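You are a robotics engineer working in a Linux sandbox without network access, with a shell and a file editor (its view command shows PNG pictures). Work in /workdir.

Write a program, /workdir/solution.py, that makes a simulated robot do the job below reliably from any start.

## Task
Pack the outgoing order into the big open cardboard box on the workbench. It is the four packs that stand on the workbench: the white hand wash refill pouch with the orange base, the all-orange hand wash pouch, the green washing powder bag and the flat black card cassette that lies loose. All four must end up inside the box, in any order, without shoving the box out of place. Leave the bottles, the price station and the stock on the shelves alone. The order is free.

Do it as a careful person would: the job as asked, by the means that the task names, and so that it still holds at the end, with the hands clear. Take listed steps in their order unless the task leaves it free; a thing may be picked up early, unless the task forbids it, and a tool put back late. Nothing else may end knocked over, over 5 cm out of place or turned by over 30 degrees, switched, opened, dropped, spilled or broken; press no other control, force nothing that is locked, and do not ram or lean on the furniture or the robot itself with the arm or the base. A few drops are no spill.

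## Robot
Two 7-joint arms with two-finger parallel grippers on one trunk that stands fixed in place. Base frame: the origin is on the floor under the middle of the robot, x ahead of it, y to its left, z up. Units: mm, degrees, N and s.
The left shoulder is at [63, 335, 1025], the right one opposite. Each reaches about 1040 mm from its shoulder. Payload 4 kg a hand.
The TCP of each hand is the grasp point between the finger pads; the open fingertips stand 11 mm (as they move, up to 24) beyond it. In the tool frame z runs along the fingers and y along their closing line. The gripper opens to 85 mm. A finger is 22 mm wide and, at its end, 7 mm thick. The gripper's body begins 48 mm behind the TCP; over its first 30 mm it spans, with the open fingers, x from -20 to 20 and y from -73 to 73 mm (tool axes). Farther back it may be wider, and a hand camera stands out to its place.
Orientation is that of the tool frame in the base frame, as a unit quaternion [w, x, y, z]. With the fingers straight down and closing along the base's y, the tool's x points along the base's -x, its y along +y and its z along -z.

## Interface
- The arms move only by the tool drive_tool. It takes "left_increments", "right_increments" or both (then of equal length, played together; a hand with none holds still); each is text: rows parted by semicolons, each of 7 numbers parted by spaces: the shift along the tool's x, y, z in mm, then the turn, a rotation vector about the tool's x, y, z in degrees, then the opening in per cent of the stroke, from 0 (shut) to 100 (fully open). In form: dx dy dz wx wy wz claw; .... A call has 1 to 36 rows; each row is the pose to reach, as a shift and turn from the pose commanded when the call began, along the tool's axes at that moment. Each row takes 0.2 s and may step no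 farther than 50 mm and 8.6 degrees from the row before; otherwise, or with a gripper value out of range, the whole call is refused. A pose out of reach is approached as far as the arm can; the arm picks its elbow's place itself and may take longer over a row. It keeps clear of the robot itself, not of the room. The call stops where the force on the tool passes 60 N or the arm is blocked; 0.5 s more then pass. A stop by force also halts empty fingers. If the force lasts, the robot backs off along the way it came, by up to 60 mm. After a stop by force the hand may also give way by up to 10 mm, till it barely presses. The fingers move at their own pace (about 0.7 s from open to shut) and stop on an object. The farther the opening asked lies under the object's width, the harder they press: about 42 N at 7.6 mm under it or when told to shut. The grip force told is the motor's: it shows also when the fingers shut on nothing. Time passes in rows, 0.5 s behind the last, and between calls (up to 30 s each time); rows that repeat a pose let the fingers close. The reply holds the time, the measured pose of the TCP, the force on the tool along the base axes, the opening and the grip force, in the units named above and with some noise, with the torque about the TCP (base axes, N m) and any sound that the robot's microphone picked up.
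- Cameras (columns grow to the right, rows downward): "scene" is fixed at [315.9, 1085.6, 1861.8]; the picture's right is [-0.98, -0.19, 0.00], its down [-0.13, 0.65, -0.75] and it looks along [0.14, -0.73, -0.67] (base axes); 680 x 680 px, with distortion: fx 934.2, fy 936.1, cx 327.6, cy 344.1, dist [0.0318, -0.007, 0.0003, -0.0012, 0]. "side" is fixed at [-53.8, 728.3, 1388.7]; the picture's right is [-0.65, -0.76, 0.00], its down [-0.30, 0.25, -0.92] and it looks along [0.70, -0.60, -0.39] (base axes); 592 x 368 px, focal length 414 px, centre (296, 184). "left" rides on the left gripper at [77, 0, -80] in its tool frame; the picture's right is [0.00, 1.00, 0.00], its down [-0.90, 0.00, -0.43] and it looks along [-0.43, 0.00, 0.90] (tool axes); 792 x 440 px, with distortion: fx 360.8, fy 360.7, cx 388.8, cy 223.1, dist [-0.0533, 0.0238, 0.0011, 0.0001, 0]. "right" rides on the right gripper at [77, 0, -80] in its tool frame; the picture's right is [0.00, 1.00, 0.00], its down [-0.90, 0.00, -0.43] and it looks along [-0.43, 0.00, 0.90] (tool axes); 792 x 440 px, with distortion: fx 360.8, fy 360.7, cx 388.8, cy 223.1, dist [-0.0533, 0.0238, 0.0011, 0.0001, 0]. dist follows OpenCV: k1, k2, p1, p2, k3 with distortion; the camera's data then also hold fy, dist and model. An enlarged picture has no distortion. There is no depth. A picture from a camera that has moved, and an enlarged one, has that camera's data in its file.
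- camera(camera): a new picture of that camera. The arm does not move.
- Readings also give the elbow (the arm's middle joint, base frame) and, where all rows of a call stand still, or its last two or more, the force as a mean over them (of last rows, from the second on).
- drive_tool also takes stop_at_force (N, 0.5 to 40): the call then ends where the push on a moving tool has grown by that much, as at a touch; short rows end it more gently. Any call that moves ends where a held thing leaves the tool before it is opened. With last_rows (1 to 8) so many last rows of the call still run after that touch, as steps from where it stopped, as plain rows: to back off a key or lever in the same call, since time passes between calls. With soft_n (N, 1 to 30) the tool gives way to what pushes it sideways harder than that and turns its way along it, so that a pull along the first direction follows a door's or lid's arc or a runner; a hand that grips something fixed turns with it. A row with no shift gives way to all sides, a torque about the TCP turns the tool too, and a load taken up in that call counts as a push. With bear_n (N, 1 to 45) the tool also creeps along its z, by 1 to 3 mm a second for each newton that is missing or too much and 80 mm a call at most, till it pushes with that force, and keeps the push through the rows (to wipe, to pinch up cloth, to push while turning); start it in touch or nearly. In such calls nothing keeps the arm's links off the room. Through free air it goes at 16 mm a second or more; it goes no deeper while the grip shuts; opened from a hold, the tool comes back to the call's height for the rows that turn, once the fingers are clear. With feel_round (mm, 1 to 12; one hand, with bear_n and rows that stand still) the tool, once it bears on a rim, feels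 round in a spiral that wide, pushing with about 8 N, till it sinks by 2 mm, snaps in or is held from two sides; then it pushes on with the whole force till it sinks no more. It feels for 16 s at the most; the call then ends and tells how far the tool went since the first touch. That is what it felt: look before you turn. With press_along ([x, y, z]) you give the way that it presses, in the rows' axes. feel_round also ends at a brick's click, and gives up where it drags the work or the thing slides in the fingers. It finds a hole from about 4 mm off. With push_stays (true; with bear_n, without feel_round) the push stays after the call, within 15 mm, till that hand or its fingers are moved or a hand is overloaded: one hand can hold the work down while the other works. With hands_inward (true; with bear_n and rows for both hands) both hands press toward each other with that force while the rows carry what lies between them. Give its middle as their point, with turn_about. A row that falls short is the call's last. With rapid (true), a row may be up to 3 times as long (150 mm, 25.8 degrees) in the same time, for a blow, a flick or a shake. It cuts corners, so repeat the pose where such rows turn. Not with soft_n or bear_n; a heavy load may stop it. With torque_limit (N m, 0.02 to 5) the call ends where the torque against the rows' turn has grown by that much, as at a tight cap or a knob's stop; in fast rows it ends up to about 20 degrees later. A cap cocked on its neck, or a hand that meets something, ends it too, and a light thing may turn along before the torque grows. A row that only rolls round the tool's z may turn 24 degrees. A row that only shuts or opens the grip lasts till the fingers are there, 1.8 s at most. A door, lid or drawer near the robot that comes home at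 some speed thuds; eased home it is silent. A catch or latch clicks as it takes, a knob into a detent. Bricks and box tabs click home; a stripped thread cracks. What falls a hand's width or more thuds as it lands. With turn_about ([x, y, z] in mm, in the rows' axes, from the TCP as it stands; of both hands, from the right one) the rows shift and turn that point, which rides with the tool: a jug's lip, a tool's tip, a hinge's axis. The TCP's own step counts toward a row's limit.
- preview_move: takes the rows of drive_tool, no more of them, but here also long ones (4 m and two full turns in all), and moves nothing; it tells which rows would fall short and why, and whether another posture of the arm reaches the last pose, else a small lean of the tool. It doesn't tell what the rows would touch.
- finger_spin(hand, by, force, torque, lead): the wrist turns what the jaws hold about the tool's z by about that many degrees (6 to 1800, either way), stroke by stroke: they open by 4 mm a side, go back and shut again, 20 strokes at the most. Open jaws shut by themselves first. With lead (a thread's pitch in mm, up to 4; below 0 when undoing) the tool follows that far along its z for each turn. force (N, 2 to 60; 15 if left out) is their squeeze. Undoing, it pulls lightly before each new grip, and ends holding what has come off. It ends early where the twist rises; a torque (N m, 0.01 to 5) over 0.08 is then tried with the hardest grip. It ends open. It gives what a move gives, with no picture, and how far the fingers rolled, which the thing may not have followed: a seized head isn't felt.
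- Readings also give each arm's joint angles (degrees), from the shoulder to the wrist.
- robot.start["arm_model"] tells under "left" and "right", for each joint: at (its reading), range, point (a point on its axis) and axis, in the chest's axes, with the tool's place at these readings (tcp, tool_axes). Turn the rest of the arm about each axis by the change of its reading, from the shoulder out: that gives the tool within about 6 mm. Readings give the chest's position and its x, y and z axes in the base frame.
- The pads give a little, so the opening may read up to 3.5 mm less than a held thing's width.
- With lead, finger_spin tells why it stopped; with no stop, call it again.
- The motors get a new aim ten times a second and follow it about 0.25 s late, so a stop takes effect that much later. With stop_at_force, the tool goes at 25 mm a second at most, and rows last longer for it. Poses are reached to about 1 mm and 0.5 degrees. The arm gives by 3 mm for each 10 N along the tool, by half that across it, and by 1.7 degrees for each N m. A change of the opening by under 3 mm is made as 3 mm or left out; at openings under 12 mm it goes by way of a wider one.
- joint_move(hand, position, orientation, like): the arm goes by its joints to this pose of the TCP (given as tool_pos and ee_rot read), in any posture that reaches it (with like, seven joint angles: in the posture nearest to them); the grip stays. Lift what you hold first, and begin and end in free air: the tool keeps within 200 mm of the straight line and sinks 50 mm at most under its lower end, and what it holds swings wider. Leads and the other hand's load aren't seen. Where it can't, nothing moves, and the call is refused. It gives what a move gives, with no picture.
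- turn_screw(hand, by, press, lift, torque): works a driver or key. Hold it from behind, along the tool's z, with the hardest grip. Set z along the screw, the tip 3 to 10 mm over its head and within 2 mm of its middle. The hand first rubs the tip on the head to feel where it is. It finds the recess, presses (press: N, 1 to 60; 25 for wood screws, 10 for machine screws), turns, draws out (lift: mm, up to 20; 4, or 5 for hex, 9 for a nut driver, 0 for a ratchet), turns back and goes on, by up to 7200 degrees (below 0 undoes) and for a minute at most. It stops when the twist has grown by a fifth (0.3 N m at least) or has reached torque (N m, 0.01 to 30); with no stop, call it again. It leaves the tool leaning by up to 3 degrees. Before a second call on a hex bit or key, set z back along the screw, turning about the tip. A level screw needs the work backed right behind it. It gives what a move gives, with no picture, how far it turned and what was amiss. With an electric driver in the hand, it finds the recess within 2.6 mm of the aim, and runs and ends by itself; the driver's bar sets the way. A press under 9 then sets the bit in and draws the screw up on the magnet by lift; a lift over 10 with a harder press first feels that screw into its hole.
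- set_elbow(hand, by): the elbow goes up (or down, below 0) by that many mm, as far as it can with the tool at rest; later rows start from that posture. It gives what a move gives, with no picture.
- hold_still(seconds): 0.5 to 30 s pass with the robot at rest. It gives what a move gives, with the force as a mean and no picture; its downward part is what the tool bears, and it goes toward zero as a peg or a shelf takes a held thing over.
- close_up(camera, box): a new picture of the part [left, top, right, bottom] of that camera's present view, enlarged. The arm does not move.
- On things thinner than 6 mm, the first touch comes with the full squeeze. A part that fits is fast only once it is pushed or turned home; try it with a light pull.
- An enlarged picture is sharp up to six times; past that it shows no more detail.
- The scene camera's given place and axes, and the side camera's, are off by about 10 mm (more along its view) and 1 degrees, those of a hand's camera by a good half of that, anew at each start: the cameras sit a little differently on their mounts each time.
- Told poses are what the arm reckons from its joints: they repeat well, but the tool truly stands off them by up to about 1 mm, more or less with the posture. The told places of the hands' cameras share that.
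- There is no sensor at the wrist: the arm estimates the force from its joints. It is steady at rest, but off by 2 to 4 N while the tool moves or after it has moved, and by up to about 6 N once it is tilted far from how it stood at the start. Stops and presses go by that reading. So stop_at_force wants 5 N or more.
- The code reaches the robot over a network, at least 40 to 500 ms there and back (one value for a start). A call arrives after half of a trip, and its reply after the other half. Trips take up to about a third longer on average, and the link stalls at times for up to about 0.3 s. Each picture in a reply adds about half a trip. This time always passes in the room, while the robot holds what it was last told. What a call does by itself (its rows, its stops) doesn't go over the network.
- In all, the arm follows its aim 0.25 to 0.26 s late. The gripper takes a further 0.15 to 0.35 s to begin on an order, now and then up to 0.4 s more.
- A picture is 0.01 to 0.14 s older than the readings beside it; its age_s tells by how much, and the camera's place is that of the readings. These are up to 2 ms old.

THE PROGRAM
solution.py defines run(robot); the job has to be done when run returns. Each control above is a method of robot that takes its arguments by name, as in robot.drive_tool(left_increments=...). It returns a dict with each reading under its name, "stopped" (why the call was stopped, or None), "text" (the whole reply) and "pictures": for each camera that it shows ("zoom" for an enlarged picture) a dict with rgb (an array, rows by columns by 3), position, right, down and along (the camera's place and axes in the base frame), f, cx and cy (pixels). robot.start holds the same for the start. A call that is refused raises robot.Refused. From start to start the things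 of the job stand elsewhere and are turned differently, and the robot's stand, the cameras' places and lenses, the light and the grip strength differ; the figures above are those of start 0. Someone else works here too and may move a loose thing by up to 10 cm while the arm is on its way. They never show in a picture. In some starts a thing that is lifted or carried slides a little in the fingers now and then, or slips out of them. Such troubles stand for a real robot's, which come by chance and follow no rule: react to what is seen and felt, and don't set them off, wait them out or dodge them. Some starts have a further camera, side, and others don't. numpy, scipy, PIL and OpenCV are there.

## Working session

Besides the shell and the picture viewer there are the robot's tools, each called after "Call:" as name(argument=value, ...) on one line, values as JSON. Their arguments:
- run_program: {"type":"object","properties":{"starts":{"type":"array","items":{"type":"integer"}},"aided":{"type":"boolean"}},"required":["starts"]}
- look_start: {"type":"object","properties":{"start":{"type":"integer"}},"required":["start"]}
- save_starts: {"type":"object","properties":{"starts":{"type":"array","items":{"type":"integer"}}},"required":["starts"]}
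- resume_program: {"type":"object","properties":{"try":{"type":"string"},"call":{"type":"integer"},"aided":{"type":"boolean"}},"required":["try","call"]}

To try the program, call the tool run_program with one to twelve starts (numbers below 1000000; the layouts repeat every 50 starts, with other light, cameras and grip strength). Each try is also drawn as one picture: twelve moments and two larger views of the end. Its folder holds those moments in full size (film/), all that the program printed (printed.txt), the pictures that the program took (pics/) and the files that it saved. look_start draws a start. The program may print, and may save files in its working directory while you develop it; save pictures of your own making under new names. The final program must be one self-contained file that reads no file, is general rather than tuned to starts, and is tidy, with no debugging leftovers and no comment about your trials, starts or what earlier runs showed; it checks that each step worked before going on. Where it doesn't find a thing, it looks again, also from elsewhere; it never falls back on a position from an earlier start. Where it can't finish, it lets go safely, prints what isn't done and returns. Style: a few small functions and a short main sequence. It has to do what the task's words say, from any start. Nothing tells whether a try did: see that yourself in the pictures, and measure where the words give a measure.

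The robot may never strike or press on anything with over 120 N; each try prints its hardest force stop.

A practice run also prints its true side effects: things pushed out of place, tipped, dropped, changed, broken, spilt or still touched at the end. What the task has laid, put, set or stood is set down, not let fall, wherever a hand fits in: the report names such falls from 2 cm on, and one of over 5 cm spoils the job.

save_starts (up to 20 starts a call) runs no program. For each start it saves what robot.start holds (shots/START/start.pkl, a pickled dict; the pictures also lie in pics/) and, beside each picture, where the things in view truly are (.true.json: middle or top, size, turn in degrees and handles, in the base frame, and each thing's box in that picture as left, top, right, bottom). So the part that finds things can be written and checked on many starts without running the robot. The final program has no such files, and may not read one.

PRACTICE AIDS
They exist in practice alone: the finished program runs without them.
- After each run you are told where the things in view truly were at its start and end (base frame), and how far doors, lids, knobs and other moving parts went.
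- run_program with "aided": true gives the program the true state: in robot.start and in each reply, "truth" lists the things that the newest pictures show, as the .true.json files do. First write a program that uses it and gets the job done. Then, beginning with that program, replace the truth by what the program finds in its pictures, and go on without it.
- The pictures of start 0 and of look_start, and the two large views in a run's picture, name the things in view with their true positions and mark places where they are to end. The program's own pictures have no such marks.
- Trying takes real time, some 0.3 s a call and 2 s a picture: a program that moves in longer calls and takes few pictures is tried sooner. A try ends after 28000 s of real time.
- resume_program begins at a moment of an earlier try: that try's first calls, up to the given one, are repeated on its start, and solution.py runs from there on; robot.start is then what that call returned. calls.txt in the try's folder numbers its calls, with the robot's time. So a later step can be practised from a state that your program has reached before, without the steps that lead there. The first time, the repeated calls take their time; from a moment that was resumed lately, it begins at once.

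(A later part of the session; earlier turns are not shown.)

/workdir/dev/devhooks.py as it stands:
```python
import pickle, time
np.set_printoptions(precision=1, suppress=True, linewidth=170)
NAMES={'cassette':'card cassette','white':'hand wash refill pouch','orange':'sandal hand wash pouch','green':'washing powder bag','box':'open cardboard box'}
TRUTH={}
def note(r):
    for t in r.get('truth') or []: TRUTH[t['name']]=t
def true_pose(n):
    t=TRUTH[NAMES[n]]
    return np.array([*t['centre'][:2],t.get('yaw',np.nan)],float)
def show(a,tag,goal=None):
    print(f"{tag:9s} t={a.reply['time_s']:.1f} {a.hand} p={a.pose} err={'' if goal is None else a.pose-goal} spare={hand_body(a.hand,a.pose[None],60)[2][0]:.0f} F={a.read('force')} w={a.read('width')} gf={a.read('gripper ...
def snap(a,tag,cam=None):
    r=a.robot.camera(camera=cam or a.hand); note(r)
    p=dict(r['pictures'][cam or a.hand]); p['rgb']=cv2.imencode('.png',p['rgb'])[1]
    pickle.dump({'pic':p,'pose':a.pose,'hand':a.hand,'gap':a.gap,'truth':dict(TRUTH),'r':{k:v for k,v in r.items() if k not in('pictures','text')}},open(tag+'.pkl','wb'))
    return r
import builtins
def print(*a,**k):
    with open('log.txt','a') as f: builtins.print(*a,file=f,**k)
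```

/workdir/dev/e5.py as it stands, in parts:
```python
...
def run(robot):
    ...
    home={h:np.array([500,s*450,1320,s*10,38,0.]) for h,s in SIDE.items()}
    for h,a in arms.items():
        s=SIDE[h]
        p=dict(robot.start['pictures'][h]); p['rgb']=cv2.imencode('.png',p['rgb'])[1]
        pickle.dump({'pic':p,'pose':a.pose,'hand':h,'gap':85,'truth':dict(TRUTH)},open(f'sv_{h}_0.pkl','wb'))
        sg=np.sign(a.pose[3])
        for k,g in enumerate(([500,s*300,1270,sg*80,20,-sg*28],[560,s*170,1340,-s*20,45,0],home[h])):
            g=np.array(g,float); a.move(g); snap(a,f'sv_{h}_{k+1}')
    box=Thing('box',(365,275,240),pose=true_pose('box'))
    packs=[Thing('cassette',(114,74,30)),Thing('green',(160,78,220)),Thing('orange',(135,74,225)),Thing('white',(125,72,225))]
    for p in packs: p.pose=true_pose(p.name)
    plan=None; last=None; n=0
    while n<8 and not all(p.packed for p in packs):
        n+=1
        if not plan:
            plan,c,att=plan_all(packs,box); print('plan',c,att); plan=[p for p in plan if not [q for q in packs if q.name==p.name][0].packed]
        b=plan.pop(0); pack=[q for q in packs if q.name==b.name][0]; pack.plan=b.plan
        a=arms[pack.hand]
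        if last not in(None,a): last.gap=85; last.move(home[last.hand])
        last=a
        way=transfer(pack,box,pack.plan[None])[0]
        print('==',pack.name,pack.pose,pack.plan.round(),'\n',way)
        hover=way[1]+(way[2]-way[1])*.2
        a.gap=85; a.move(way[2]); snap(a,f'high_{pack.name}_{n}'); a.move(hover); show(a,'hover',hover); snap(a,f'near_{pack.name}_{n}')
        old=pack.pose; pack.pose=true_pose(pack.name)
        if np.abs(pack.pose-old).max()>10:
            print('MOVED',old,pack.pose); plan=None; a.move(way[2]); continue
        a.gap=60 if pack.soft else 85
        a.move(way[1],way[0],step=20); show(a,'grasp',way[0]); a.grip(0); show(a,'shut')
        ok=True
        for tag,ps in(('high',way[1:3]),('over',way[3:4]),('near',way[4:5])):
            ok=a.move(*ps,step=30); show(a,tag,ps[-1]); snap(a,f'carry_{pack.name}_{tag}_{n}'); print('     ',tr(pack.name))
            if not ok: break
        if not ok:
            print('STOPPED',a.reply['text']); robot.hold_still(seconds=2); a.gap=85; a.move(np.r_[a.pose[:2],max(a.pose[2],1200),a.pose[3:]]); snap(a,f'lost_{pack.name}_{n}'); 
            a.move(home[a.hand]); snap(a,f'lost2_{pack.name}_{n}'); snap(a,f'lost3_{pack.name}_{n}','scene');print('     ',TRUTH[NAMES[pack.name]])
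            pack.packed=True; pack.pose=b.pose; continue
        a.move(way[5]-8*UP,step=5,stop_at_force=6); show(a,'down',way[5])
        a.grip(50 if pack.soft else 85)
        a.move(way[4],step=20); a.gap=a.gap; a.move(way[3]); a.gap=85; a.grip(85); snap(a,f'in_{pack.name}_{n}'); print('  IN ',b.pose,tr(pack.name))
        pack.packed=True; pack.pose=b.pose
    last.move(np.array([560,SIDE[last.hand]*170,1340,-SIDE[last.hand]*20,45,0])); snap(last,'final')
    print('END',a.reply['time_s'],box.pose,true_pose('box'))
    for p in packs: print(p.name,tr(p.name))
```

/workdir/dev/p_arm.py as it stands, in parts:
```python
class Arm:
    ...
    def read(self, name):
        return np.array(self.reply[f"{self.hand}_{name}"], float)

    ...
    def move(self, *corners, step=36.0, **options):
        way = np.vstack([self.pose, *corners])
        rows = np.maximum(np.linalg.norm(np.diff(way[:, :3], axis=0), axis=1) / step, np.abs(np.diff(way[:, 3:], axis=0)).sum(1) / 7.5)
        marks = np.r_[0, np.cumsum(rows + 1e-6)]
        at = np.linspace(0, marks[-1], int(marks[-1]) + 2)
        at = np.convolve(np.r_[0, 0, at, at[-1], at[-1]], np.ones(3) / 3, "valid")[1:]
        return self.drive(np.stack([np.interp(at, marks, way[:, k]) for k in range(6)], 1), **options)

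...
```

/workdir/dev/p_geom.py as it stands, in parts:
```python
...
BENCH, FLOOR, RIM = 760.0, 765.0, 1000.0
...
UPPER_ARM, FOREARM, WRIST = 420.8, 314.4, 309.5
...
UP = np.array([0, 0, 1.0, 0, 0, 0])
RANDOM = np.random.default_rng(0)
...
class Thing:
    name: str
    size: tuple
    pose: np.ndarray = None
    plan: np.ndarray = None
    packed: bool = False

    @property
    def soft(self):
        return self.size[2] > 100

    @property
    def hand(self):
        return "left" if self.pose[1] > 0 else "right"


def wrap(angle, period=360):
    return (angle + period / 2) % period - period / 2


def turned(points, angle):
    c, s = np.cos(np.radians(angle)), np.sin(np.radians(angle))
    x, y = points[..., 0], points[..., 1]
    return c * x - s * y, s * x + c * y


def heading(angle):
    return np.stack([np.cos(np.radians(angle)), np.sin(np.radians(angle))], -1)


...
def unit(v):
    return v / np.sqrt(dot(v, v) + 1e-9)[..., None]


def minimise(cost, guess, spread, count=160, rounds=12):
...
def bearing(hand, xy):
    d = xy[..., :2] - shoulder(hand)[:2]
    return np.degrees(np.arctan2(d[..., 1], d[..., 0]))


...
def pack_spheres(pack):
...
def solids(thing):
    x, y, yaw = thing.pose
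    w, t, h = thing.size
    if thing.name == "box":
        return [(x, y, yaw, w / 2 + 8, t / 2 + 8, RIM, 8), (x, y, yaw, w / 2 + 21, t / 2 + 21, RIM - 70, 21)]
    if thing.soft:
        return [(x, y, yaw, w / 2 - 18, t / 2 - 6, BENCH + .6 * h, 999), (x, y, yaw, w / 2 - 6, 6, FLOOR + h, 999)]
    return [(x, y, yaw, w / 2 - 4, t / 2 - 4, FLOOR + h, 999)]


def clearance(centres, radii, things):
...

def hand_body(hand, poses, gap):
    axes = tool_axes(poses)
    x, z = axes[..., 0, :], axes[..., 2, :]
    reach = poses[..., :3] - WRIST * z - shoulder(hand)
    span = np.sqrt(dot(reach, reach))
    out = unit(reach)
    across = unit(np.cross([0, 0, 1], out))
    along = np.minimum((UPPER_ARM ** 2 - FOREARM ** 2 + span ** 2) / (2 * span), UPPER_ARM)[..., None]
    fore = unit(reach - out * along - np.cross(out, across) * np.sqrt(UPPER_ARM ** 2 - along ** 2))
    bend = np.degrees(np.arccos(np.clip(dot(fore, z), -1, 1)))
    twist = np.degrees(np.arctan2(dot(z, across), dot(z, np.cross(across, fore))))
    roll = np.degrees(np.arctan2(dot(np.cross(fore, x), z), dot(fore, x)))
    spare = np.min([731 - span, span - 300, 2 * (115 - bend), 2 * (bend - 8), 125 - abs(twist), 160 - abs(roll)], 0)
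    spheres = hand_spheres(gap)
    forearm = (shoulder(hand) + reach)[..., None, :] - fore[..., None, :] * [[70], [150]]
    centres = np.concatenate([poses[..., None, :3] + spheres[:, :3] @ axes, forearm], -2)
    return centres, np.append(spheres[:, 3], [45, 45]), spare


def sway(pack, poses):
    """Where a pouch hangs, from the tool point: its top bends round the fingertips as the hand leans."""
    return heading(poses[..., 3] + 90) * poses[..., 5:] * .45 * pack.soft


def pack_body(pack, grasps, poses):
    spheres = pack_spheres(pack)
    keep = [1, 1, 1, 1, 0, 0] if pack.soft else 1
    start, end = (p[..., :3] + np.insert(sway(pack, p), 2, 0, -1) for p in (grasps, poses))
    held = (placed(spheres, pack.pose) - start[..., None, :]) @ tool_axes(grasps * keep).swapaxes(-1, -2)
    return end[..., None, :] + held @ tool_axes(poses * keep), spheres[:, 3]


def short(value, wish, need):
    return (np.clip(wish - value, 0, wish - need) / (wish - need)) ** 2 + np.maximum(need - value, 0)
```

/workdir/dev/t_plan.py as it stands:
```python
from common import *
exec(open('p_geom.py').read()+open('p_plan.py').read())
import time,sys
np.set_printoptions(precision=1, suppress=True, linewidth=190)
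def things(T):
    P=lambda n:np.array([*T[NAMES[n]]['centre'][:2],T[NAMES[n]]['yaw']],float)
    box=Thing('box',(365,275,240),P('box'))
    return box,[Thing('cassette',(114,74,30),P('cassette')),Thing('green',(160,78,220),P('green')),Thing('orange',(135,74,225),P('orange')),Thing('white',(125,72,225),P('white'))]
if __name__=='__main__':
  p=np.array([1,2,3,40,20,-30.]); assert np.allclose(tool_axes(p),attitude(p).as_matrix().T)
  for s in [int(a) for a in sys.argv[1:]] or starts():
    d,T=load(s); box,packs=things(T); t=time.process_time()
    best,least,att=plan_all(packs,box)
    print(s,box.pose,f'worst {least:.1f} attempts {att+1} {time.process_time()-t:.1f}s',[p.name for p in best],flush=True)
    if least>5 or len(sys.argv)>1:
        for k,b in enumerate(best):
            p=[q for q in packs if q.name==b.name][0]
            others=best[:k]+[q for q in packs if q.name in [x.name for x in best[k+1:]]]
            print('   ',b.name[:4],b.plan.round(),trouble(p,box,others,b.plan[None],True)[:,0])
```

```bash
cd /workdir; cut -c1-200 runs/010_start15/log.txt
```

```text
1220 52 780 ez 1.1 1.0 tau [30.9 29.6 30.6] [ -0.6  -1.  -13.1] [-6.7 37.2 51.5 52.6] None
1220 52 790 ez 0.0 -0.2 tau [31.6 30.3 31.2] [  1.6  -0.6 -11.4] [-8.1 38.9 51.1 49.5] None
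1220 52 800 ez -0.3 -0.3 tau [32.1 31.1 31.8] [  0.2  -0.3 -12.1] [-9.7 40.2 50.3 47. ] None
1220 52 810 ez 1.2 0.5 tau [32.8 31.9 32.5] [  1.   -0.3 -11.5] [-10.9  42.3  50.7  42.3] None
1220 52 820 ez 0.4 -0.1 tau [33.4 32.7 33. ] [  1.    0.1 -11. ] [-12.9  43.9  50.2  38.6] None
1220 52 830 ez -0.2 -0.5 tau [34.  33.4 33.7] [  0.9   1.6 -13.2] [-14.8  45.7  49.7  34.5] None
1220 52 840 ez -0.1 0.1 tau [34.6 34.2 34.4] [ -0.1   0.6 -12.4] [-16.7  47.9  49.9  29. ] None
1220 52 850 ez -13.5 -362.0 tau [38.9 38.6 38.8] [ 2.1  1.5 -7.6] [-19.1  73.8  47.1  24.1] stopped (left hand): the arm was blocked; the commanded pose is now the measured one
back      t=110.9 left p=[639.4 705.2 485.7  27.2   1.6   7.7] err= spare=18 F=[  3.9  -5.4 -11.3] w=2.3 gf=18.3 q=[-19.8 101.   50.6  27.  -50.1  59.6  11.9] stop=stopped in row 1 (left hand): the ar
1020 40 780 ez -516.9 -522.4 tau [35.  34.7 35.3] [0.2 0.2 0.4] [-19.8  99.2  46.2  27.9] None
back      t=114.4 left p=[659.  711.6 502.4  27.6   7.4   7.6] err= spare=33 F=[-0.5 -0.1  0.2] w=0.0 gf=17.4 q=[-18.1  96.5  43.7  36.  -47.   49.7  15.8] stop=stopped in row 4 (left hand): the arm w
1020 25 780 ez 1.1 0.9 tau [35.1 34.8 34.9] [ 0.3 -1.  -1.7] [-17.6  56.5  45.9  31.7] None
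1020 25 790 ez 0.4 0.2 tau [35.7 35.4 35.5] [-0.5 -0.7 -0.5] [-19.1  58.4  45.8  26.7] None
1020 25 800 ez 0.4 0.0 tau [36.3 36.2 36.2] [ 0.7 -1.4  0.4] [-21.8  61.4  45.5  18.5] None
reach
back      t=129.4 left p=[ 717.1  682.  1020.4   28.    25.    -0.3] err= spare=62 F=[-1.1 -0.3 -1.1] w=0.0 gf=17.3 q=[-11.4  49.8  48.   48.9 -42.8  68.5  18.9] stop=None
```

```bash
cd /workdir/dev; python - <<'EOF'
s=open('p_geom.py').read()
s=s.replace('''    size: tuple
    pose''','''    size: tuple
    kg: float = 0
    pose''')
s=s.replace("def hand_body(hand, poses, gap):","def arm_body(hand, poses, gap, kg=0):")
s=s.replace('''    fore = unit(reach - out * along - np.cross(out, across) * np.sqrt(UPPER_ARM ** 2 - along ** 2))
''','''    elbow = out * along + np.cross(out, across) * np.sqrt(UPPER_ARM ** 2 - along ** 2)
    fore = unit(reach - elbow)
    moment = np.linalg.norm((1.98 * elbow + 1.94 * reach + (1.05 + kg) * (reach + WRIST * z))[..., :2], axis=-1) * 9.81e-3
''')
s=s.replace("125 - abs(twist), 160 - abs(roll)], 0)","125 - abs(twist), 160 - abs(roll),\n                    10 * (33.7 - moment)], 0)")
s=s.replace("w / 2 - 18, t / 2 - 6, BENCH","w / 2 - 22, t / 2 - 11, BENCH").replace("w / 2 - 6, 6, FLOOR + h","w / 2 - 8, 3, FLOOR + h").replace("w / 2 - 4, t / 2 - 4, FLOOR + h","w / 2 - 6, t / 2 - 6, FLOOR + h")
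open('p_geom.py','w').write(s)
d=open('devhooks.py').read().replace('hand_body','arm_body'); open('devhooks.py','w').write(d)
t=open('t_plan.py').read().replace("(365,275,240),","(365,275,240),0,").replace("(114,74,30),","(114,74,30),.2,").replace("(160,78,220),","(160,78,220),1.05,").replace("(135,74,225),","(135,74,225),.75,").replace("(125,72,225),","(125,72,225),.75,")
t=t.replace("trouble(p,box,others,b.plan[None],True)","trouble(p,box,others,[],b.plan[None],True)")
open('t_plan.py','w').write(t)
EOF
cat > p_plan.py <<'EOF'


def between(corners, steps):
    share = np.linspace(0, 1, steps + 1)[1:, None]
    legs = corners[..., :-1, None, :] * (1 - share) + corners[..., 1:, None, :] * share
    return legs.reshape(*corners.shape[:-2], -1, corners.shape[-1])


def at_level(pack, grasps, poses, level):
    centres, radii = pack_body(pack, grasps, poses)
    return poses + UP * (level - (centres[..., 2] - radii).min(-1))[:, None]


def eased(pack, poses, back, incline):
    out = bearing(pack.hand, poses)
    moved = poses + np.c_[-back[:, None] * heading(out), 0 * back, 0 * back, incline[:, None] * heading(out - poses[:, 3])]
    moved[:, :2] += sway(pack, poses) - sway(pack, moved)
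    return moved


def transfer(pack, box, plans):
    """The tool's way: hover, grasp, lifted, high, over the box, nearly down, down."""
    face, tilt, lean, along, back, incline, u, v, turn, pitch, lean_in, drop, back_in, incline_in = plans.T
    out = bearing(pack.hand, pack.pose)
    az, tilt = out + face + wrap(pack.pose[2] - out - face, 180), np.clip(tilt, -15, 45)
    cos, sin = heading(tilt).T
    depth = np.minimum(30, 50 * cos - 20 * abs(sin) - 4) if pack.soft else 6 + 0 * cos
    at = pack.pose[:2] + heading(az) * np.clip(along, -42, 42)[:, None] * (not pack.soft)
    grasp = np.c_[at, BENCH + pack.size[2] - depth, az, tilt, lean * heading(out - az)[:, 1] * pack.soft]
    spot = box.pose[:2] + np.c_[turned(np.c_[u, v], box.pose[2])]
    down = np.c_[spot, 0 * u, bearing(pack.hand, spot) + turn, tilt + pitch, lean_in * heading(-turn)[:, 1] * pack.soft]
    for pose in (grasp, down):
        pose[:, :2] -= sway(pack, pose)
    down = at_level(pack, grasp, down, FLOOR + np.maximum(drop, 0))
    high = at_level(pack, grasp, eased(pack, grasp, back, incline), RIM + 30)
    over = at_level(pack, grasp, eased(pack, down, back_in, incline_in), RIM + 30)
    lifted = eased(pack, grasp, back, 0 * back) + 40 * UP
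    return np.stack([grasp + 75 * UP, grasp, lifted, high, over, down + 40 * UP, down], 1)


def trouble(pack, box, others, reserved, plans, parts=False):
    way = transfer(pack, box, plans)
    poses = np.concatenate([way[:, :3], between(way[:, 2:4], 3), way[:, 3:5].mean(1, keepdims=True),
                            way[:, 4:5], between(way[:, 4:6], 3), way[:, 6:]], 1)
    centres, radii, spare = arm_body(pack.hand, poses, 60 if pack.soft else 85, pack.kg * (np.arange(12) > 1)[:, None])
    body, sizes = pack_body(pack, way[:, 1:2], poses[:, 1:])
    taking = clearance(body[:, :5], sizes, [box, *others])
    putting = np.minimum(clearance(body[:, 6:], sizes, [box, *others]).min(1), clearance(body[:, -1], sizes, reserved))
    outside = np.abs(turned(body[:, -1].mean(1) - [*box.pose[:2], 0], -box.pose[2])).T - np.array(box.size[:2]) / 2 + 45
    fall = body[:, -1, :, 2].mean(1) - pack_spheres(pack)[:, 2].mean() - (FLOOR - BENCH)
    swing = abs(poses[..., 4] - poses[:, :1, 4]).max(1) * pack.soft
    terms = [short(spare.min(1), 15, 0), short(clearance(centres, radii, [box, *others]).min(1), 28, 8),
             short(taking.min(1) + np.maximum(15 - taking[:, 0], 0), 25, 8), short(putting, 28, 10), 5 * np.maximum(outside.max(1), 0),
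             short(-abs(poses[..., 5]).max(1), -25, -45), short(-swing, 0, -15), short(-fall, 0, -42) + fall / 20,
             (way[:, [1, 6], 5] ** 2).sum(1) / 45 ** 2, ((plans[:, 1] - 15) / 45) ** 2,
             ((plans / [300, 1e9, 150, 100, 120, 60, 1e9, 1e9, 250, 150, 150, 100, 250, 60]) ** 2).sum(1)]
    return np.array(np.broadcast_arrays(*terms)) if parts else sum(terms)


SPREAD = np.array([50, 16, 15, 30, 40, 10, 45, 35, 25, 15, 15, 12, 35, 15])


def plan_one(pack, box, others, corner):
    cost = lambda plans: trouble(pack, box, others, [], plans) - plans[:, 6:8] @ corner / 150
    turns = wrap(box.pose[2] - bearing(pack.hand, box.pose) + np.array([0, 90]), 180)
    tries = [minimise(cost, [0, 20, 5, 0, 20, 5, *corner * [80, 50], turn, 0, 10, 0, 10, 10], SPREAD, 120, 9) for turn in turns]
    pack.plan, _ = minimise(cost, min(tries, key=lambda found: found[1])[0], SPREAD / 4, 120, 12)
    return trouble(pack, box, others, [], pack.plan[None])[0]


def as_packed(pack, box):
    way = transfer(pack, box, pack.plan[None])[0]
    return replace(pack, pose=np.r_[pack_body(pack, way[1], way[6])[0].mean(0)[:2], way[6, 3]], packed=True)


def polish(order, packed, box):
    costs = []
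    for k, pack in enumerate(order):
        spots = [as_packed(p, box) for p in order]
        cost = lambda plans: trouble(pack, box, packed + spots[:k] + order[k + 1:], spots[k + 1:], plans)
        pack.plan, least = minimise(cost, pack.plan, SPREAD / 4, 120, 12)
        costs.append(least)
    return max(costs)


def plan_all(packs, box):
    best, least = [], np.inf
    corners = np.array([(1, 1), (1, -1), (-1, 1), (-1, -1)])
    x, y = turned(corners * box.size[:2], box.pose[2])
    share = np.lexsort([-x, y < np.median(y)])
    packed = [p for p in packs if p.packed]
    for attempt in range(10):
        corner = dict(zip([p.name for p in packs], corners[share]))
        todo, order = [replace(p) for p in packs if not p.packed], []
        while todo:
            for pack in todo:
                others = packed + [as_packed(p, box) for p in order] + [p for p in todo if p is not pack]
                if plan_one(pack, box, others, corner[pack.name]) < 10:
                    break
            todo.remove(pack)
            order.append(pack)
        worst = polish(order, packed, box)
        if worst > 3: worst = polish(order, packed, box)
        if worst < least:
            best, least = order, worst
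        if least < 3.5 + .4 * attempt:
            break
        share = RANDOM.permutation(4)
    return [as_packed(p, box) for p in best], least, attempt
EOF
export OMP_NUM_THREADS=1 OPENBLAS_NUM_THREADS=1; (python t_plan.py 0 8 15 31 10 > out/a.txt &  python t_plan.py 24 38 20 22 > out/b.txt; wait); cat out/a.txt out/b.txt
```

```text
0 [716.  21.  78.] worst 0.6 attempts 1 2.6s ['cassette', 'green', 'orange', 'white']
    cass [ 15.  15.  -5.  -3.   1.  -1.  91. -40.  39.  -0.  -3.  -4.  17.   7.] [0.  0.  0.  0.  0.  0.  0.  0.  0.  0.  0.1]
    gree [  2.  24.   1.  -1.   4.  -1.  18.  45. -36.  -4.  -5.  -3.  13.  10.] [0.  0.  0.  0.1 0.  0.  0.1 0.  0.  0.  0.1]
    oran [  8.  26.  -2.  -3.   1.   0. -92. -66.  25.  -5.  11.  -5.  37.  10.] [0.  0.  0.  0.1 0.  0.  0.1 0.  0.  0.1 0.1]
    whit [   5.   19.   14.    2.    9.   13. -104.   53.  -19.   -3.  -24.  -12.    4.    8.] [0.  0.1 0.  0.2 0.  0.  0.1 0.  0.1 0.  0.1]
8 [869.  80. -97.] worst 3.2 attempts 1 2.7s ['cassette', 'green', 'orange', 'white']
    cass [  39.   20.   18.  -26.   -2.  -14. -104.   34.   14.   10.    5.    3.   30.   15.] [0.1 0.9 0.  0.7 0.  0.  0.  0.6 0.  0.  0.2]
    gree [ -8.  44.   4.  12.   9.   3. -65. -51. -29.  -3.  22.  23.  -5.   5.] [0.3 0.5 0.  0.3 0.  0.  0.  1.4 0.1 0.4 0.1]
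    oran [-16.  45.  -1.  -1.  -9.  -2. 105.  -0.   3.   2.  33.  14.  36.  -0.] [0.5 0.7 0.  0.3 0.  0.  0.  0.8 0.  0.4 0.1]
    whit [  9.  45.  -3.   6.   4.   2.  51. -64.  -1.  -6.  22.  14.  -1.  11.] [0.2 0.4 0.  0.4 0.  0.  0.1 0.8 0.  0.4 0.1]
15 [888.  71. -87.] worst 3.6 attempts 2 5.7s ['cassette', 'green', 'orange', 'white']
    cass [-13.  28. -16. -20.   5.  -4. -86.  43.  -6.   3.  -2. -11.  12.  10.] [0.4 1.  0.  1.  0.  0.  0.  0.1 0.  0.1 0.1]
    gree [  4.  45.  -2.   0.   2.  -0. -66. -55. -22.  -1.  20.  30.  -1.   1.] [0.3 0.4 0.  0.4 0.  0.  0.  2.  0.  0.4 0.1]
    oran [  9.  45.   2.  -3.   1.   3. 123. -53.  10.  -4.  63.  15.   5.   8.] [0.1 0.7 0.  0.7 0.  0.  0.1 0.9 0.1 0.4 0.2]
    whit [-43.  45.   5.   5.  11.  14.  45. -65.   5.  -3.  15.  15.  -5.  10.] [0.6 0.6 0.  0.6 0.  0.  0.2 0.8 0.  0.5 0.1]
31 [829. -27.  79.] worst 3.1 attempts 1 2.7s ['cassette', 'green', 'orange', 'white']
    cass [ 18.  25.  -9. -23.   3.   5.  87. -33.   1.   2.   2.  -8.  26.   8.] [0.2 0.5 0.  0.3 0.  0.  0.  0.1 0.  0.1 0.1]
    gree [-11.  45.   1.  -1.  -3.   7.  35.  49. -25.  -4.  25.  22.  -0.   3.] [0.4 0.5 0.  0.2 0.  0.  0.1 1.4 0.1 0.4 0.1]
    oran [ -4.  38.  -1.   1.  -1.  -1. -75. -29.   5.   1.   1.  -3.  53.   1.] [0.  0.  0.  0.  0.  0.  0.  0.  0.  0.3 0. ]
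    whit [ 25.  44.   1.   7.   0.  -0. -71.  80.  58.  -5.  -6.  19.  -3.  19.] [0.  0.8 0.  0.2 0.  0.  0.1 1.2 0.  0.4 0.2]
10 [637. -49.  47.] worst 0.8 attempts 1 2.2s ['cassette', 'green', 'orange', 'white']
    cass [  3.  21.  -3.  10.  -0.   0.  98. -50.  20.   0.  -3.  -0.   5.   3.] [0. 0. 0. 0. 0. 0. 0. 0. 0. 0. 0.]
    gree [ -3.  21.  23.   1.  56.   9.   3.  36. -53.  -3.   4.  -6.  12.  10.] [0.  0.  0.  0.  0.  0.1 0.  0.  0.3 0.  0.3]
    oran [  -3.   18.    2.   -4.   -3.    1. -100.  -66.   -4.    0.   18.   -1.   -1.   -0.] [0.  0.1 0.  0.1 0.  0.  0.  0.  0.  0.  0. ]
    whit [  -5.   19.   18.    1.   31.   11. -100.   64.   53.   -2.   -4.   -5.   -3.    3.] [0.  0.  0.  0.  0.  0.  0.1 0.  0.1 0.  0.2]
24 [ 912.   29. -157.] worst 6.2 attempts 8 26.7s ['cassette', 'green', 'orange', 'white']
    cass [-27.  21.  -4. -30.  16.  11.  -2.   9.   7.  15.  23.   4.  45.  13.] [3.1 0.9 0.  0.  0.  0.  0.  0.9 0.  0.  0.3]
    gree [ -7.  45.   5.   0.   2.  -2.  61. -72.  17.   6.  -6.  33.  -1.   0.] [0.8 0.7 0.  0.7 0.  0.  0.1 2.2 0.  0.4 0.1]
    oran [  7.  41. -21.   1.   4.   3.  91.  83.  16.   1.  43.  21.  22.   4.] [0.2 0.6 0.  0.6 0.  0.  0.1 1.3 0.1 0.3 0.2]
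    whit [-26.  44.  14.  -9.  -2.   5. 103.   6.   9.  -4.  25.  24.   1.  10.] [0.  0.1 0.  0.5 0.  0.  0.1 1.5 0.  0.4 0.1]
38 [917.  77.  75.] worst 24.2 attempts 10 50.8s ['orange', 'white', 'green', 'cassette']
    oran [ -2.  46.   4.  -0.  11.   0. -90.  67.   2.  -3.   2.  15.  -0.   8.] [0.4 0.8 0.  0.5 0.  0.  0.1 0.9 0.  0.5 0.1]
    whit [  24.   45.   -1.   -6.   -1.    3. -128.   -3.   -3.    8.   12.   38.    2.    2.] [0.9 0.5 0.  0.9 0.  0.  0.4 2.7 0.  0.5 0.2]
    gree [ 58.  48.   6. -15.  29.  10.  20.  53. -26.   8.  53.  42.  -1.  -0.] [4.3 1.  0.  1.  0.  0.  0.3 3.1 0.3 0.5 0.5]
    cass [-101.   18.   21.   61.  -18.  -14.  105.  -73.    3.   32.   -3.   17.   31.   18.] [ 2.8 17.6  0.   0.   0.   0.   0.   3.   0.   0.   0.8]
20 [ 653. -109.   81.] worst 0.4 attempts 1 2.5s ['cassette', 'green', 'orange', 'white']
    cass [  8.  21.  -1. -12.   1.  -3.  91. -35.  36.   0.  -4.  -3.   4.   3.] [0.  0.1 0.  0.  0.  0.  0.  0.  0.  0.  0. ]
    gree [-21.  28.   4.  -3.  -1.   1.  11.  39. -17.  -2.  -8.  -7.  16.   3.] [0.  0.  0.  0.  0.  0.  0.  0.  0.  0.1 0. ]
    oran [ 21.  22.  13.  -1.  18.  14. -96. -64.  38.  -2.   2.  -5.   7.   5.] [0.  0.1 0.  0.  0.  0.  0.  0.  0.1 0.  0.1]
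    whit [   0.   14.    1.   -5.    0.    1. -109.   57.  -61.   -1.   -2.   -4.   -2.    4.] [0.  0.  0.  0.  0.  0.  0.  0.  0.  0.  0.1]
22 [863.  28.  29.] worst 3.0 attempts 1 2.9s ['cassette', 'green', 'orange', 'white']
    cass [-11.  30.   1. -23.  12.  -3.  22.  22.  26.   1.   4.  -2.   6.  10.] [0.  0.1 0.  0.  0.  0.  0.  0.  0.  0.1 0.1]
    gree [  4.  38.   3.  -5.  -1.   3. -87.  58.  10.  -5. -27.  10.  -7.   8.] [0.1 0.3 0.  0.3 0.  0.  0.1 0.6 0.  0.3 0.1]
    oran [-31.  45.   0.  -0.   2.   8.  -6. -78.  34.   4.  61.  -2.  21.  -3.] [0.9 0.  0.  0.6 0.  0.2 0.1 0.  0.6 0.4 0.2]
    whit [  10.   36.    2.   -9.   -8.    6. -108.  -45.   28.   -8.    9.    5.  -12.   19.] [0.  0.3 0.  0.7 0.  0.  0.3 0.2 0.  0.2 0.1]
```

```bash
cd /workdir/dev; python - <<'EOF'
s=open('e5.py').read()
s=s.replace("(365,275,240),pose=","(365,275,240),0,pose=").replace("(114,74,30)","(114,74,30),.2").replace("(160,78,220)","(160,78,220),1.05").replace("(135,74,225)","(135,74,225),.75").replace("(125,72,225)","(125,72,225),.75")
s=s.replace("plan=[p for p in plan if not [q for q in packs if q.name==p.name][0].packed]","")
s=s.replace("""        way=transfer(pack,box,pack.plan[None])[0]
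""","""        way=transfer(pack,box,pack.plan[None])[0]; hover=way[0]; way=way[1:]
""").replace("        hover=way[1]+(way[2]-way[1])*.2\n","").replace("a.move(way[1],way[0],step=20)","a.move(way[0],step=20)").replace("step=30); show","step=25); show")
s=s.replace("""            pack.packed=True; pack.pose=b.pose; continue""","""            t=TRUTH[NAMES[pack.name]]; u,v=turned(np.array(t['centre'][:2])-box.pose[:2],-box.pose[2]); plan=None
            if 'yaw' in t and t['tilt']<5 and t['centre'][2]>700 and not(abs(u)<180 and abs(v)<140): pack.pose=true_pose(pack.name); print('RETRY'); continue
            print('GIVEUP',u,v); pack.packed=True; pack.pose=b.pose; continue""").replace("print('STOPPED',a.reply['text'])","print('STOPPED',a.reply['stopped'])")
open('e5.py','w').write(s)
EOF
cat p_geom.py p_plan.py p_arm.py devhooks.py e5.py > ../solution.py; df -h /workdir | tail -1; du -sh ../runs/008_start0
```

```text
/dev/vda        252G  2.1G   80G   3% /
34M	../runs/008_start0
```

Call:
run_program(starts=[1,2,3,4,5,6,7,8,9,10,11,12], aided=true)

```text
start 1: the program ran to its end; ended at 150 s after 83 calls; force stops 0; side effects: stock pouch was dropped, not set down; hand wash refill pouch was let fall 6 cm into its place; picture: runs/011_start1/film.png
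truly, at the start (base frame, mm): card cassette middle [690.0, 471.0, 775.0], turned -26.0 degrees; open cardboard box middle [589.0, -45.0, 880.0], turned 9.0 degrees; sandal hand wash pouch middle [534.0, -511.0, 872.0], turned -104.0 degrees; washing powder bag middle [600.0, 228.0, 870.0], turned -170.0 degrees; hand wash refill pouch middle [780.0, -440.0, 872.0], turned -4.0 degrees
truly, at the end (base frame, mm): card cassette middle [665.0, 7.0, 781.0], turned -30.0 degrees; open cardboard box middle [589.0, -45.0, 880.0], turned 9.0 degrees; sandal hand wash pouch middle [676.0, -111.0, 877.0]; washing powder bag middle [492.0, -7.0, 875.0]; hand wash refill pouch middle [756.0, -430.0, 871.0]
truly, parts that move: price station power key slides from 0 (shut) to 2 (open) mm: -0 at the start, -0 to -0 on the way, -0 at the end; price station print key slides from 0 (shut) to 2 (open) mm: -0 at the start, -0 to -0 on the way, -0 at the end; price station lid turns from 0 (shut) to 92 (open) degrees: -0 at the start, -0 to -0 on the way, -0 at the end

start 2: the program ran to its end; ended at 183 s after 92 calls; force stops 0; side effects: none; picture: runs/011_start2/film.png
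truly, at the start (base frame, mm): card cassette middle [599.0, 353.0, 775.0], turned -78.0 degrees; open cardboard box middle [764.0, 55.0, 880.0], turned 12.0 degrees; sandal hand wash pouch middle [770.0, -408.0, 872.0], turned -76.0 degrees; washing powder bag middle [802.0, 382.0, 870.0], turned -2.0 degrees; hand wash refill pouch middle [591.0, -489.0, 872.0], turned -149.0 degrees
truly, at the end (base frame, mm): card cassette middle [838.0, 101.0, 781.0], turned 6.0 degrees; open cardboard box middle [764.0, 55.0, 880.0], turned 12.0 degrees; sandal hand wash pouch middle [825.0, 3.0, 877.0]; washing powder bag middle [674.0, 68.0, 875.0]; hand wash refill pouch middle [678.0, -29.0, 877.0]
truly, parts that move: left workbench drawer slides from 0 (shut) to 475 (open) mm: 0 at the start, 0 to 0 on the way, 0 at the end; middle workbench drawer slides from 0 (shut) to 475 (open) mm: 0 at the start, 0 to 0 on the way, 0 at the end; price station power key slides from 0 (shut) to 2 (open) mm: -0 at the start, -0 to -0 on the way, -0 at the end; price station lid turns from 0 (shut) to 92 (open) degrees: -0 at the start, -0 to -0 on the way, -0 at the end; price station print key slides from 0 (shut) to 2 (open) mm: -0 at the start, -0 to -0 on the way, -0 at the end; right workbench drawer slides from 0 (shut) to 475 (open) mm: 0 at the start, 0 to 0 on the way, 0 at the end

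start 3: the program ran to its end; ended at 166 s after 87 calls; force stops 0; side effects: none; picture: runs/011_start3/film.png
truly, at the start (base frame, mm): card cassette middle [435.0, 428.0, 775.0], turned 97.0 degrees; open cardboard box middle [506.0, 86.0, 880.0], turned 80.0 degrees; sandal hand wash pouch middle [418.0, -382.0, 872.0], turned -173.0 degrees; washing powder bag middle [626.0, 483.0, 870.0], turned 80.0 degrees; hand wash refill pouch middle [724.0, -340.0, 872.0], turned 143.0 degrees
truly, at the end (base frame, mm): card cassette middle [568.0, 171.0, 781.0], turned -154.0 degrees; open cardboard box middle [506.0, 86.0, 880.0], turned 80.0 degrees; sandal hand wash pouch middle [540.0, -36.0, 877.0]; washing powder bag middle [461.0, 110.0, 875.0]; hand wash refill pouch middle [384.0, -15.0, 877.0]
truly, parts that move: price station power key slides from 0 (shut) to 2 (open) mm: -0 at the start, -0 to -0 on the way, -0 at the end; price station print key slides from 0 (shut) to 2 (open) mm: -0 at the start, -0 to -0 on the way, -0 at the end; price station lid turns from 0 (shut) to 92 (open) degrees: -0 at the start, -0 to -0 on the way, -0 at the end

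start 4: the program ran to its end; ended at 184 s after 83 calls; force stops 0; side effects: none; picture: runs/011_start4/film.png
truly, at the start (base frame, mm): card cassette middle [522.0, 434.0, 775.0], turned 174.0 degrees; open cardboard box middle [580.0, 140.0, 880.0], turned 179.0 degrees; sandal hand wash pouch middle [449.0, -298.0, 872.0], turned -117.0 degrees; washing powder bag middle [721.0, 436.0, 870.0], turned 180.0 degrees; hand wash refill pouch middle [522.0, -492.0, 872.0], turned -79.0 degrees
truly, at the end (base frame, mm): card cassette middle [653.0, 178.0, 781.0], turned -169.0 degrees; open cardboard box middle [580.0, 140.0, 880.0], turned 179.0 degrees; sandal hand wash pouch middle [453.0, -301.0, 871.0]; washing powder bag middle [505.0, 184.0, 875.0]; hand wash refill pouch middle [480.0, 77.0, 877.0]
truly, parts that move: left workbench drawer slides from 0 (shut) to 475 (open) mm: 0 at the start, 0 to 0 on the way, 0 at the end; middle workbench drawer slides from 0 (shut) to 475 (open) mm: 0 at the start, 0 to 0 on the way, 0 at the end; price station power key slides from 0 (shut) to 2 (open) mm: -0 at the start, -0 to -0 on the way, -0 at the end; right workbench drawer slides from 0 (shut) to 475 (open) mm: 0 at the start, 0 to 0 on the way, 0 at the end; price station print key slides from 0 (shut) to 2 (open) mm: -0 at the start, -0 to -0 on the way, -0 at the end; price station lid turns from 0 (shut) to 92 (open) degrees: -0 at the start, -0 to -0 on the way, -0 at the end

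start 5: the program ran to its end; ended at 155 s after 87 calls; force stops 0; side effects: none; picture: runs/011_start5/film.png
truly, at the start (base frame, mm): card cassette middle [446.0, 403.0, 775.0], turned 53.0 degrees; open cardboard box middle [810.0, 41.0, 880.0], turned 145.0 degrees; sandal hand wash pouch middle [481.0, -309.0, 872.0], turned 143.0 degrees; washing powder bag middle [620.0, 498.0, 870.0], turned 95.0 degrees; hand wash refill pouch middle [751.0, -395.0, 872.0], turned 75.0 degrees
truly, at the end (base frame, mm): card cassette middle [854.0, 69.0, 781.0], turned 7.0 degrees; open cardboard box middle [810.0, 41.0, 880.0], turned 145.0 degrees; sandal hand wash pouch middle [829.0, -22.0, 877.0]; washing powder bag middle [785.0, 152.0, 875.0]; hand wash refill pouch middle [677.0, 28.0, 877.0]
truly, parts that move: price station power key slides from 0 (shut) to 2 (open) mm: -0 at the start, -0 to -0 on the way, -0 at the end; price station lid turns from 0 (shut) to 92 (open) degrees: -0 at the start, -0 to -0 on the way, -0 at the end; price station print key slides from 0 (shut) to 2 (open) mm: -0 at the start, -0 to -0 on the way, -0 at the end

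start 6: the program ran to its end; ended at 169 s after 87 calls; force stops 0; side effects: none; picture: runs/011_start6/film.png
truly, at the start (base frame, mm): card cassette middle [456.0, 290.0, 775.0], turned -36.0 degrees; open cardboard box middle [785.0, 60.0, 880.0], turned -114.0 degrees; sandal hand wash pouch middle [427.0, -189.0, 872.0], turned 136.0 degrees; washing powder bag middle [669.0, 506.0, 870.0], turned 159.0 degrees; hand wash refill pouch middle [731.0, -352.0, 872.0], turned 57.0 degrees
truly, at the end (base frame, mm): card cassette middle [847.0, 118.0, 781.0], turned -1.0 degrees; open cardboard box middle [774.0, 63.0, 880.0], turned -114.0 degrees; sandal hand wash pouch middle [815.0, -88.0, 881.0]; washing powder bag middle [729.0, 4.0, 795.0]; hand wash refill pouch middle [676.0, -38.0, 923.0]
truly, parts that move: price station power key slides from 0 (shut) to 2 (open) mm: -0 at the start, -0 to -0 on the way, -0 at the end; price station lid turns from 0 (shut) to 92 (open) degrees: -0 at the start, -0 to -0 on the way, -0 at the end; price station print key slides from 0 (shut) to 2 (open) mm: -0 at the start, -0 to -0 on the way, -0 at the end

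start 7: the program ran to its end; ended at 159 s after 87 calls; force stops 0; side effects: none; picture: runs/011_start7/film.png
truly, at the start (base frame, mm): card cassette middle [458.0, 424.0, 775.0], turned -32.0 degrees; open cardboard box middle [692.0, 102.0, 880.0], turned 35.0 degrees; sandal hand wash pouch middle [434.0, -295.0, 872.0], turned 19.0 degrees; washing powder bag middle [742.0, 537.0, 870.0], turned 176.0 degrees; hand wash refill pouch middle [727.0, -307.0, 872.0], turned 87.0 degrees
truly, at the end (base frame, mm): card cassette middle [745.0, 180.0, 781.0], turned -10.0 degrees; open cardboard box middle [693.0, 101.0, 880.0], turned 35.0 degrees; sandal hand wash pouch middle [740.0, 39.0, 877.0]; washing powder bag middle [595.0, 88.0, 875.0]; hand wash refill pouch middle [649.0, -14.0, 877.0]
truly, parts that move: price station power key slides from 0 (shut) to 2 (open) mm: -0 at the start, -0 to -0 on the way, -0 at the end; price station lid turns from 0 (shut) to 92 (open) degrees: -0 at the start, -0 to -0 on the way, -0 at the end

start 8: the program ran to its end; ended at 168 s after 87 calls; force stops 0; side effects: none; picture: runs/011_start8/film.png
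truly, at the start (base frame, mm): card cassette middle [442.0, 297.0, 775.0], turned 110.0 degrees; open cardboard box middle [869.0, 80.0, 880.0], turned -97.0 degrees; sandal hand wash pouch middle [482.0, -403.0, 872.0], turned 117.0 degrees; washing powder bag middle [646.0, 460.0, 870.0], turned -68.0 degrees; hand wash refill pouch middle [577.0, -217.0, 872.0], turned 58.0 degrees
truly, at the end (base frame, mm): card cassette middle [945.0, 165.0, 781.0], turned 170.0 degrees; open cardboard box middle [869.0, 80.0, 880.0], turned -97.0 degrees; sandal hand wash pouch middle [829.0, -32.0, 877.0]; washing powder bag middle [818.0, 142.0, 875.0]; hand wash refill pouch middle [809.0, 36.0, 877.0]
truly, parts that move: left workbench drawer slides from 0 (shut) to 475 (open) mm: 0 at the start, 0 to 0 on the way, 0 at the end; price station power key slides from 0 (shut) to 2 (open) mm: -0 at the start, -0 to -0 on the way, -0 at the end; price station print key slides from 0 (shut) to 2 (open) mm: -0 at the start, -0 to -0 on the way, -0 at the end; price station lid turns from 0 (shut) to 92 (open) degrees: -0 at the start, -0 to -0 on the way, -0 at the end; right workbench drawer slides from 0 (shut) to 475 (open) mm: 0 at the start, 0 to 0 on the way, 0 at the end; middle workbench drawer slides from 0 (shut) to 475 (open) mm: 0 at the start, 0 to 0 on the way, 0 at the end

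start 9: the program ran to its end; ended at 168 s after 87 calls; force stops 0; side effects: none; picture: runs/011_start9/film.png
truly, at the start (base frame, mm): card cassette middle [444.0, 230.0, 775.0], turned 91.0 degrees; open cardboard box middle [841.0, 26.0, 880.0], turned -163.0 degrees; sandal hand wash pouch middle [549.0, -535.0, 872.0], turned 150.0 degrees; washing powder bag middle [733.0, 340.0, 870.0], turned 170.0 degrees; hand wash refill pouch middle [693.0, -318.0, 872.0], turned -70.0 degrees
truly, at the end (base frame, mm): card cassette middle [896.0, 64.0, 781.0], turned 173.0 degrees; open cardboard box middle [841.0, 26.0, 880.0], turned -163.0 degrees; sandal hand wash pouch middle [871.0, -28.0, 877.0]; washing powder bag middle [765.0, 66.0, 875.0]; hand wash refill pouch middle [760.0, -28.0, 877.0]
truly, parts that move: price station power key slides from 0 (shut) to 2 (open) mm: -0 at the start, -0 to -0 on the way, -0 at the end; price station print key slides from 0 (shut) to 2 (open) mm: -0 at the start, -0 to -0 on the way, -0 at the end; price station lid turns from 0 (shut) to 92 (open) degrees: -0 at the start, -0 to -0 on the way, -0 at the end

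start 10: the program ran to its end; ended at 168 s after 87 calls; force stops 0; side effects: none; picture: runs/011_start10/film.png
truly, at the start (base frame, mm): card cassette middle [548.0, 404.0, 775.0], turned 56.0 degrees; open cardboard box middle [637.0, -49.0, 880.0], turned 47.0 degrees; sandal hand wash pouch middle [519.0, -548.0, 872.0], turned 54.0 degrees; washing powder bag middle [849.0, 420.0, 870.0], turned -89.0 degrees; hand wash refill pouch middle [820.0, -414.0, 872.0], turned 104.0 degrees
truly, at the end (base frame, mm): card cassette middle [739.0, -10.0, 781.0], turned -13.0 degrees; open cardboard box middle [637.0, -49.0, 880.0], turned 47.0 degrees; sandal hand wash pouch middle [664.0, -145.0, 877.0]; washing powder bag middle [684.0, -26.0, 834.0]; hand wash refill pouch middle [530.0, -92.0, 877.0]
truly, parts that move: left workbench drawer slides from 0 (shut) to 475 (open) mm: 0 at the start, 0 to 0 on the way, 0 at the end; middle workbench drawer slides from 0 (shut) to 475 (open) mm: 0 at the start, 0 to 0 on the way, 0 at the end; price station power key slides from 0 (shut) to 2 (open) mm: -0 at the start, -0 to -0 on the way, -0 at the end; price station print key slides from 0 (shut) to 2 (open) mm: -0 at the start, -0 to -0 on the way, -0 at the end; price station lid turns from 0 (shut) to 92 (open) degrees: -0 at the start, -0 to -0 on the way, -0 at the end; right workbench drawer slides from 0 (shut) to 475 (open) mm: 0 at the start, 0 to 0 on the way, 0 at the end

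start 11: the program ran to its end; ended at 157 s after 87 calls; force stops 0; side effects: powder is still touched; picture: runs/011_start11/film.png
truly, at the start (base frame, mm): card cassette middle [495.0, 254.0, 775.0], turned -106.0 degrees; open cardboard box middle [790.0, -15.0, 880.0], turned -11.0 degrees; sandal hand wash pouch middle [563.0, -397.0, 872.0], turned 158.0 degrees; washing powder bag middle [712.0, 386.0, 870.0], turned 76.0 degrees; hand wash refill pouch middle [782.0, -390.0, 872.0], turned -116.0 degrees
truly, at the end (base frame, mm): card cassette middle [873.0, 1.0, 781.0], turned 157.0 degrees; open cardboard box middle [789.0, -17.0, 880.0], turned -11.0 degrees; sandal hand wash pouch middle [781.0, 47.0, 805.0]; washing powder bag middle [498.0, 411.0, 1219.0]; hand wash refill pouch middle [661.0, -59.0, 871.0]
truly, parts that move: price station power key slides from 0 (shut) to 2 (open) mm: -0 at the start, -0 to -0 on the way, -0 at the end; price station lid turns from 0 (shut) to 92 (open) degrees: -0 at the start, -0 to -0 on the way, -0 at the end; price station print key slides from 0 (shut) to 2 (open) mm: -0 at the start, -0 to -0 on the way, -0 at the end

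start 12: the program ran to its end; ended at 199 s after 87 calls; force stops 0; side effects: none; picture: runs/011_start12/film.png
truly, at the start (base frame, mm): card cassette middle [518.0, 485.0, 775.0], turned -58.0 degrees; open cardboard box middle [616.0, 9.0, 880.0], turned -90.0 degrees; sandal hand wash pouch middle [539.0, -466.0, 872.0], turned 65.0 degrees; washing powder bag middle [672.0, 420.0, 870.0], turned -93.0 degrees; hand wash refill pouch middle [762.0, -338.0, 872.0], turned -85.0 degrees
truly, at the end (base frame, mm): card cassette middle [660.0, 100.0, 781.0], turned 38.0 degrees; open cardboard box middle [616.0, 9.0, 880.0], turned -90.0 degrees; sandal hand wash pouch middle [697.0, -87.0, 877.0]; washing powder bag middle [565.0, 35.0, 875.0]; hand wash refill pouch middle [565.0, -81.0, 877.0]
truly, parts that move: left workbench drawer slides from 0 (shut) to 475 (open) mm: 0 at the start, 0 to 0 on the way, 0 at the end; middle workbench drawer slides from 0 (shut) to 475 (open) mm: 0 at the start, 0 to 0 on the way, 0 at the end; price station power key slides from 0 (shut) to 2 (open) mm: -0 at the start, -0 to -0 on the way, -0 at the end; price station print key slides from 0 (shut) to 2 (open) mm: -0 at the start, -0 to -0 on the way, -0 at the end; price station lid turns from 0 (shut) to 92 (open) degrees: -0 at the start, -0 to -0 on the way, -0 at the end; right workbench drawer slides from 0 (shut) to 475 (open) mm: 0 at the start, 0 to 0 on the way, 0 at the end
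```

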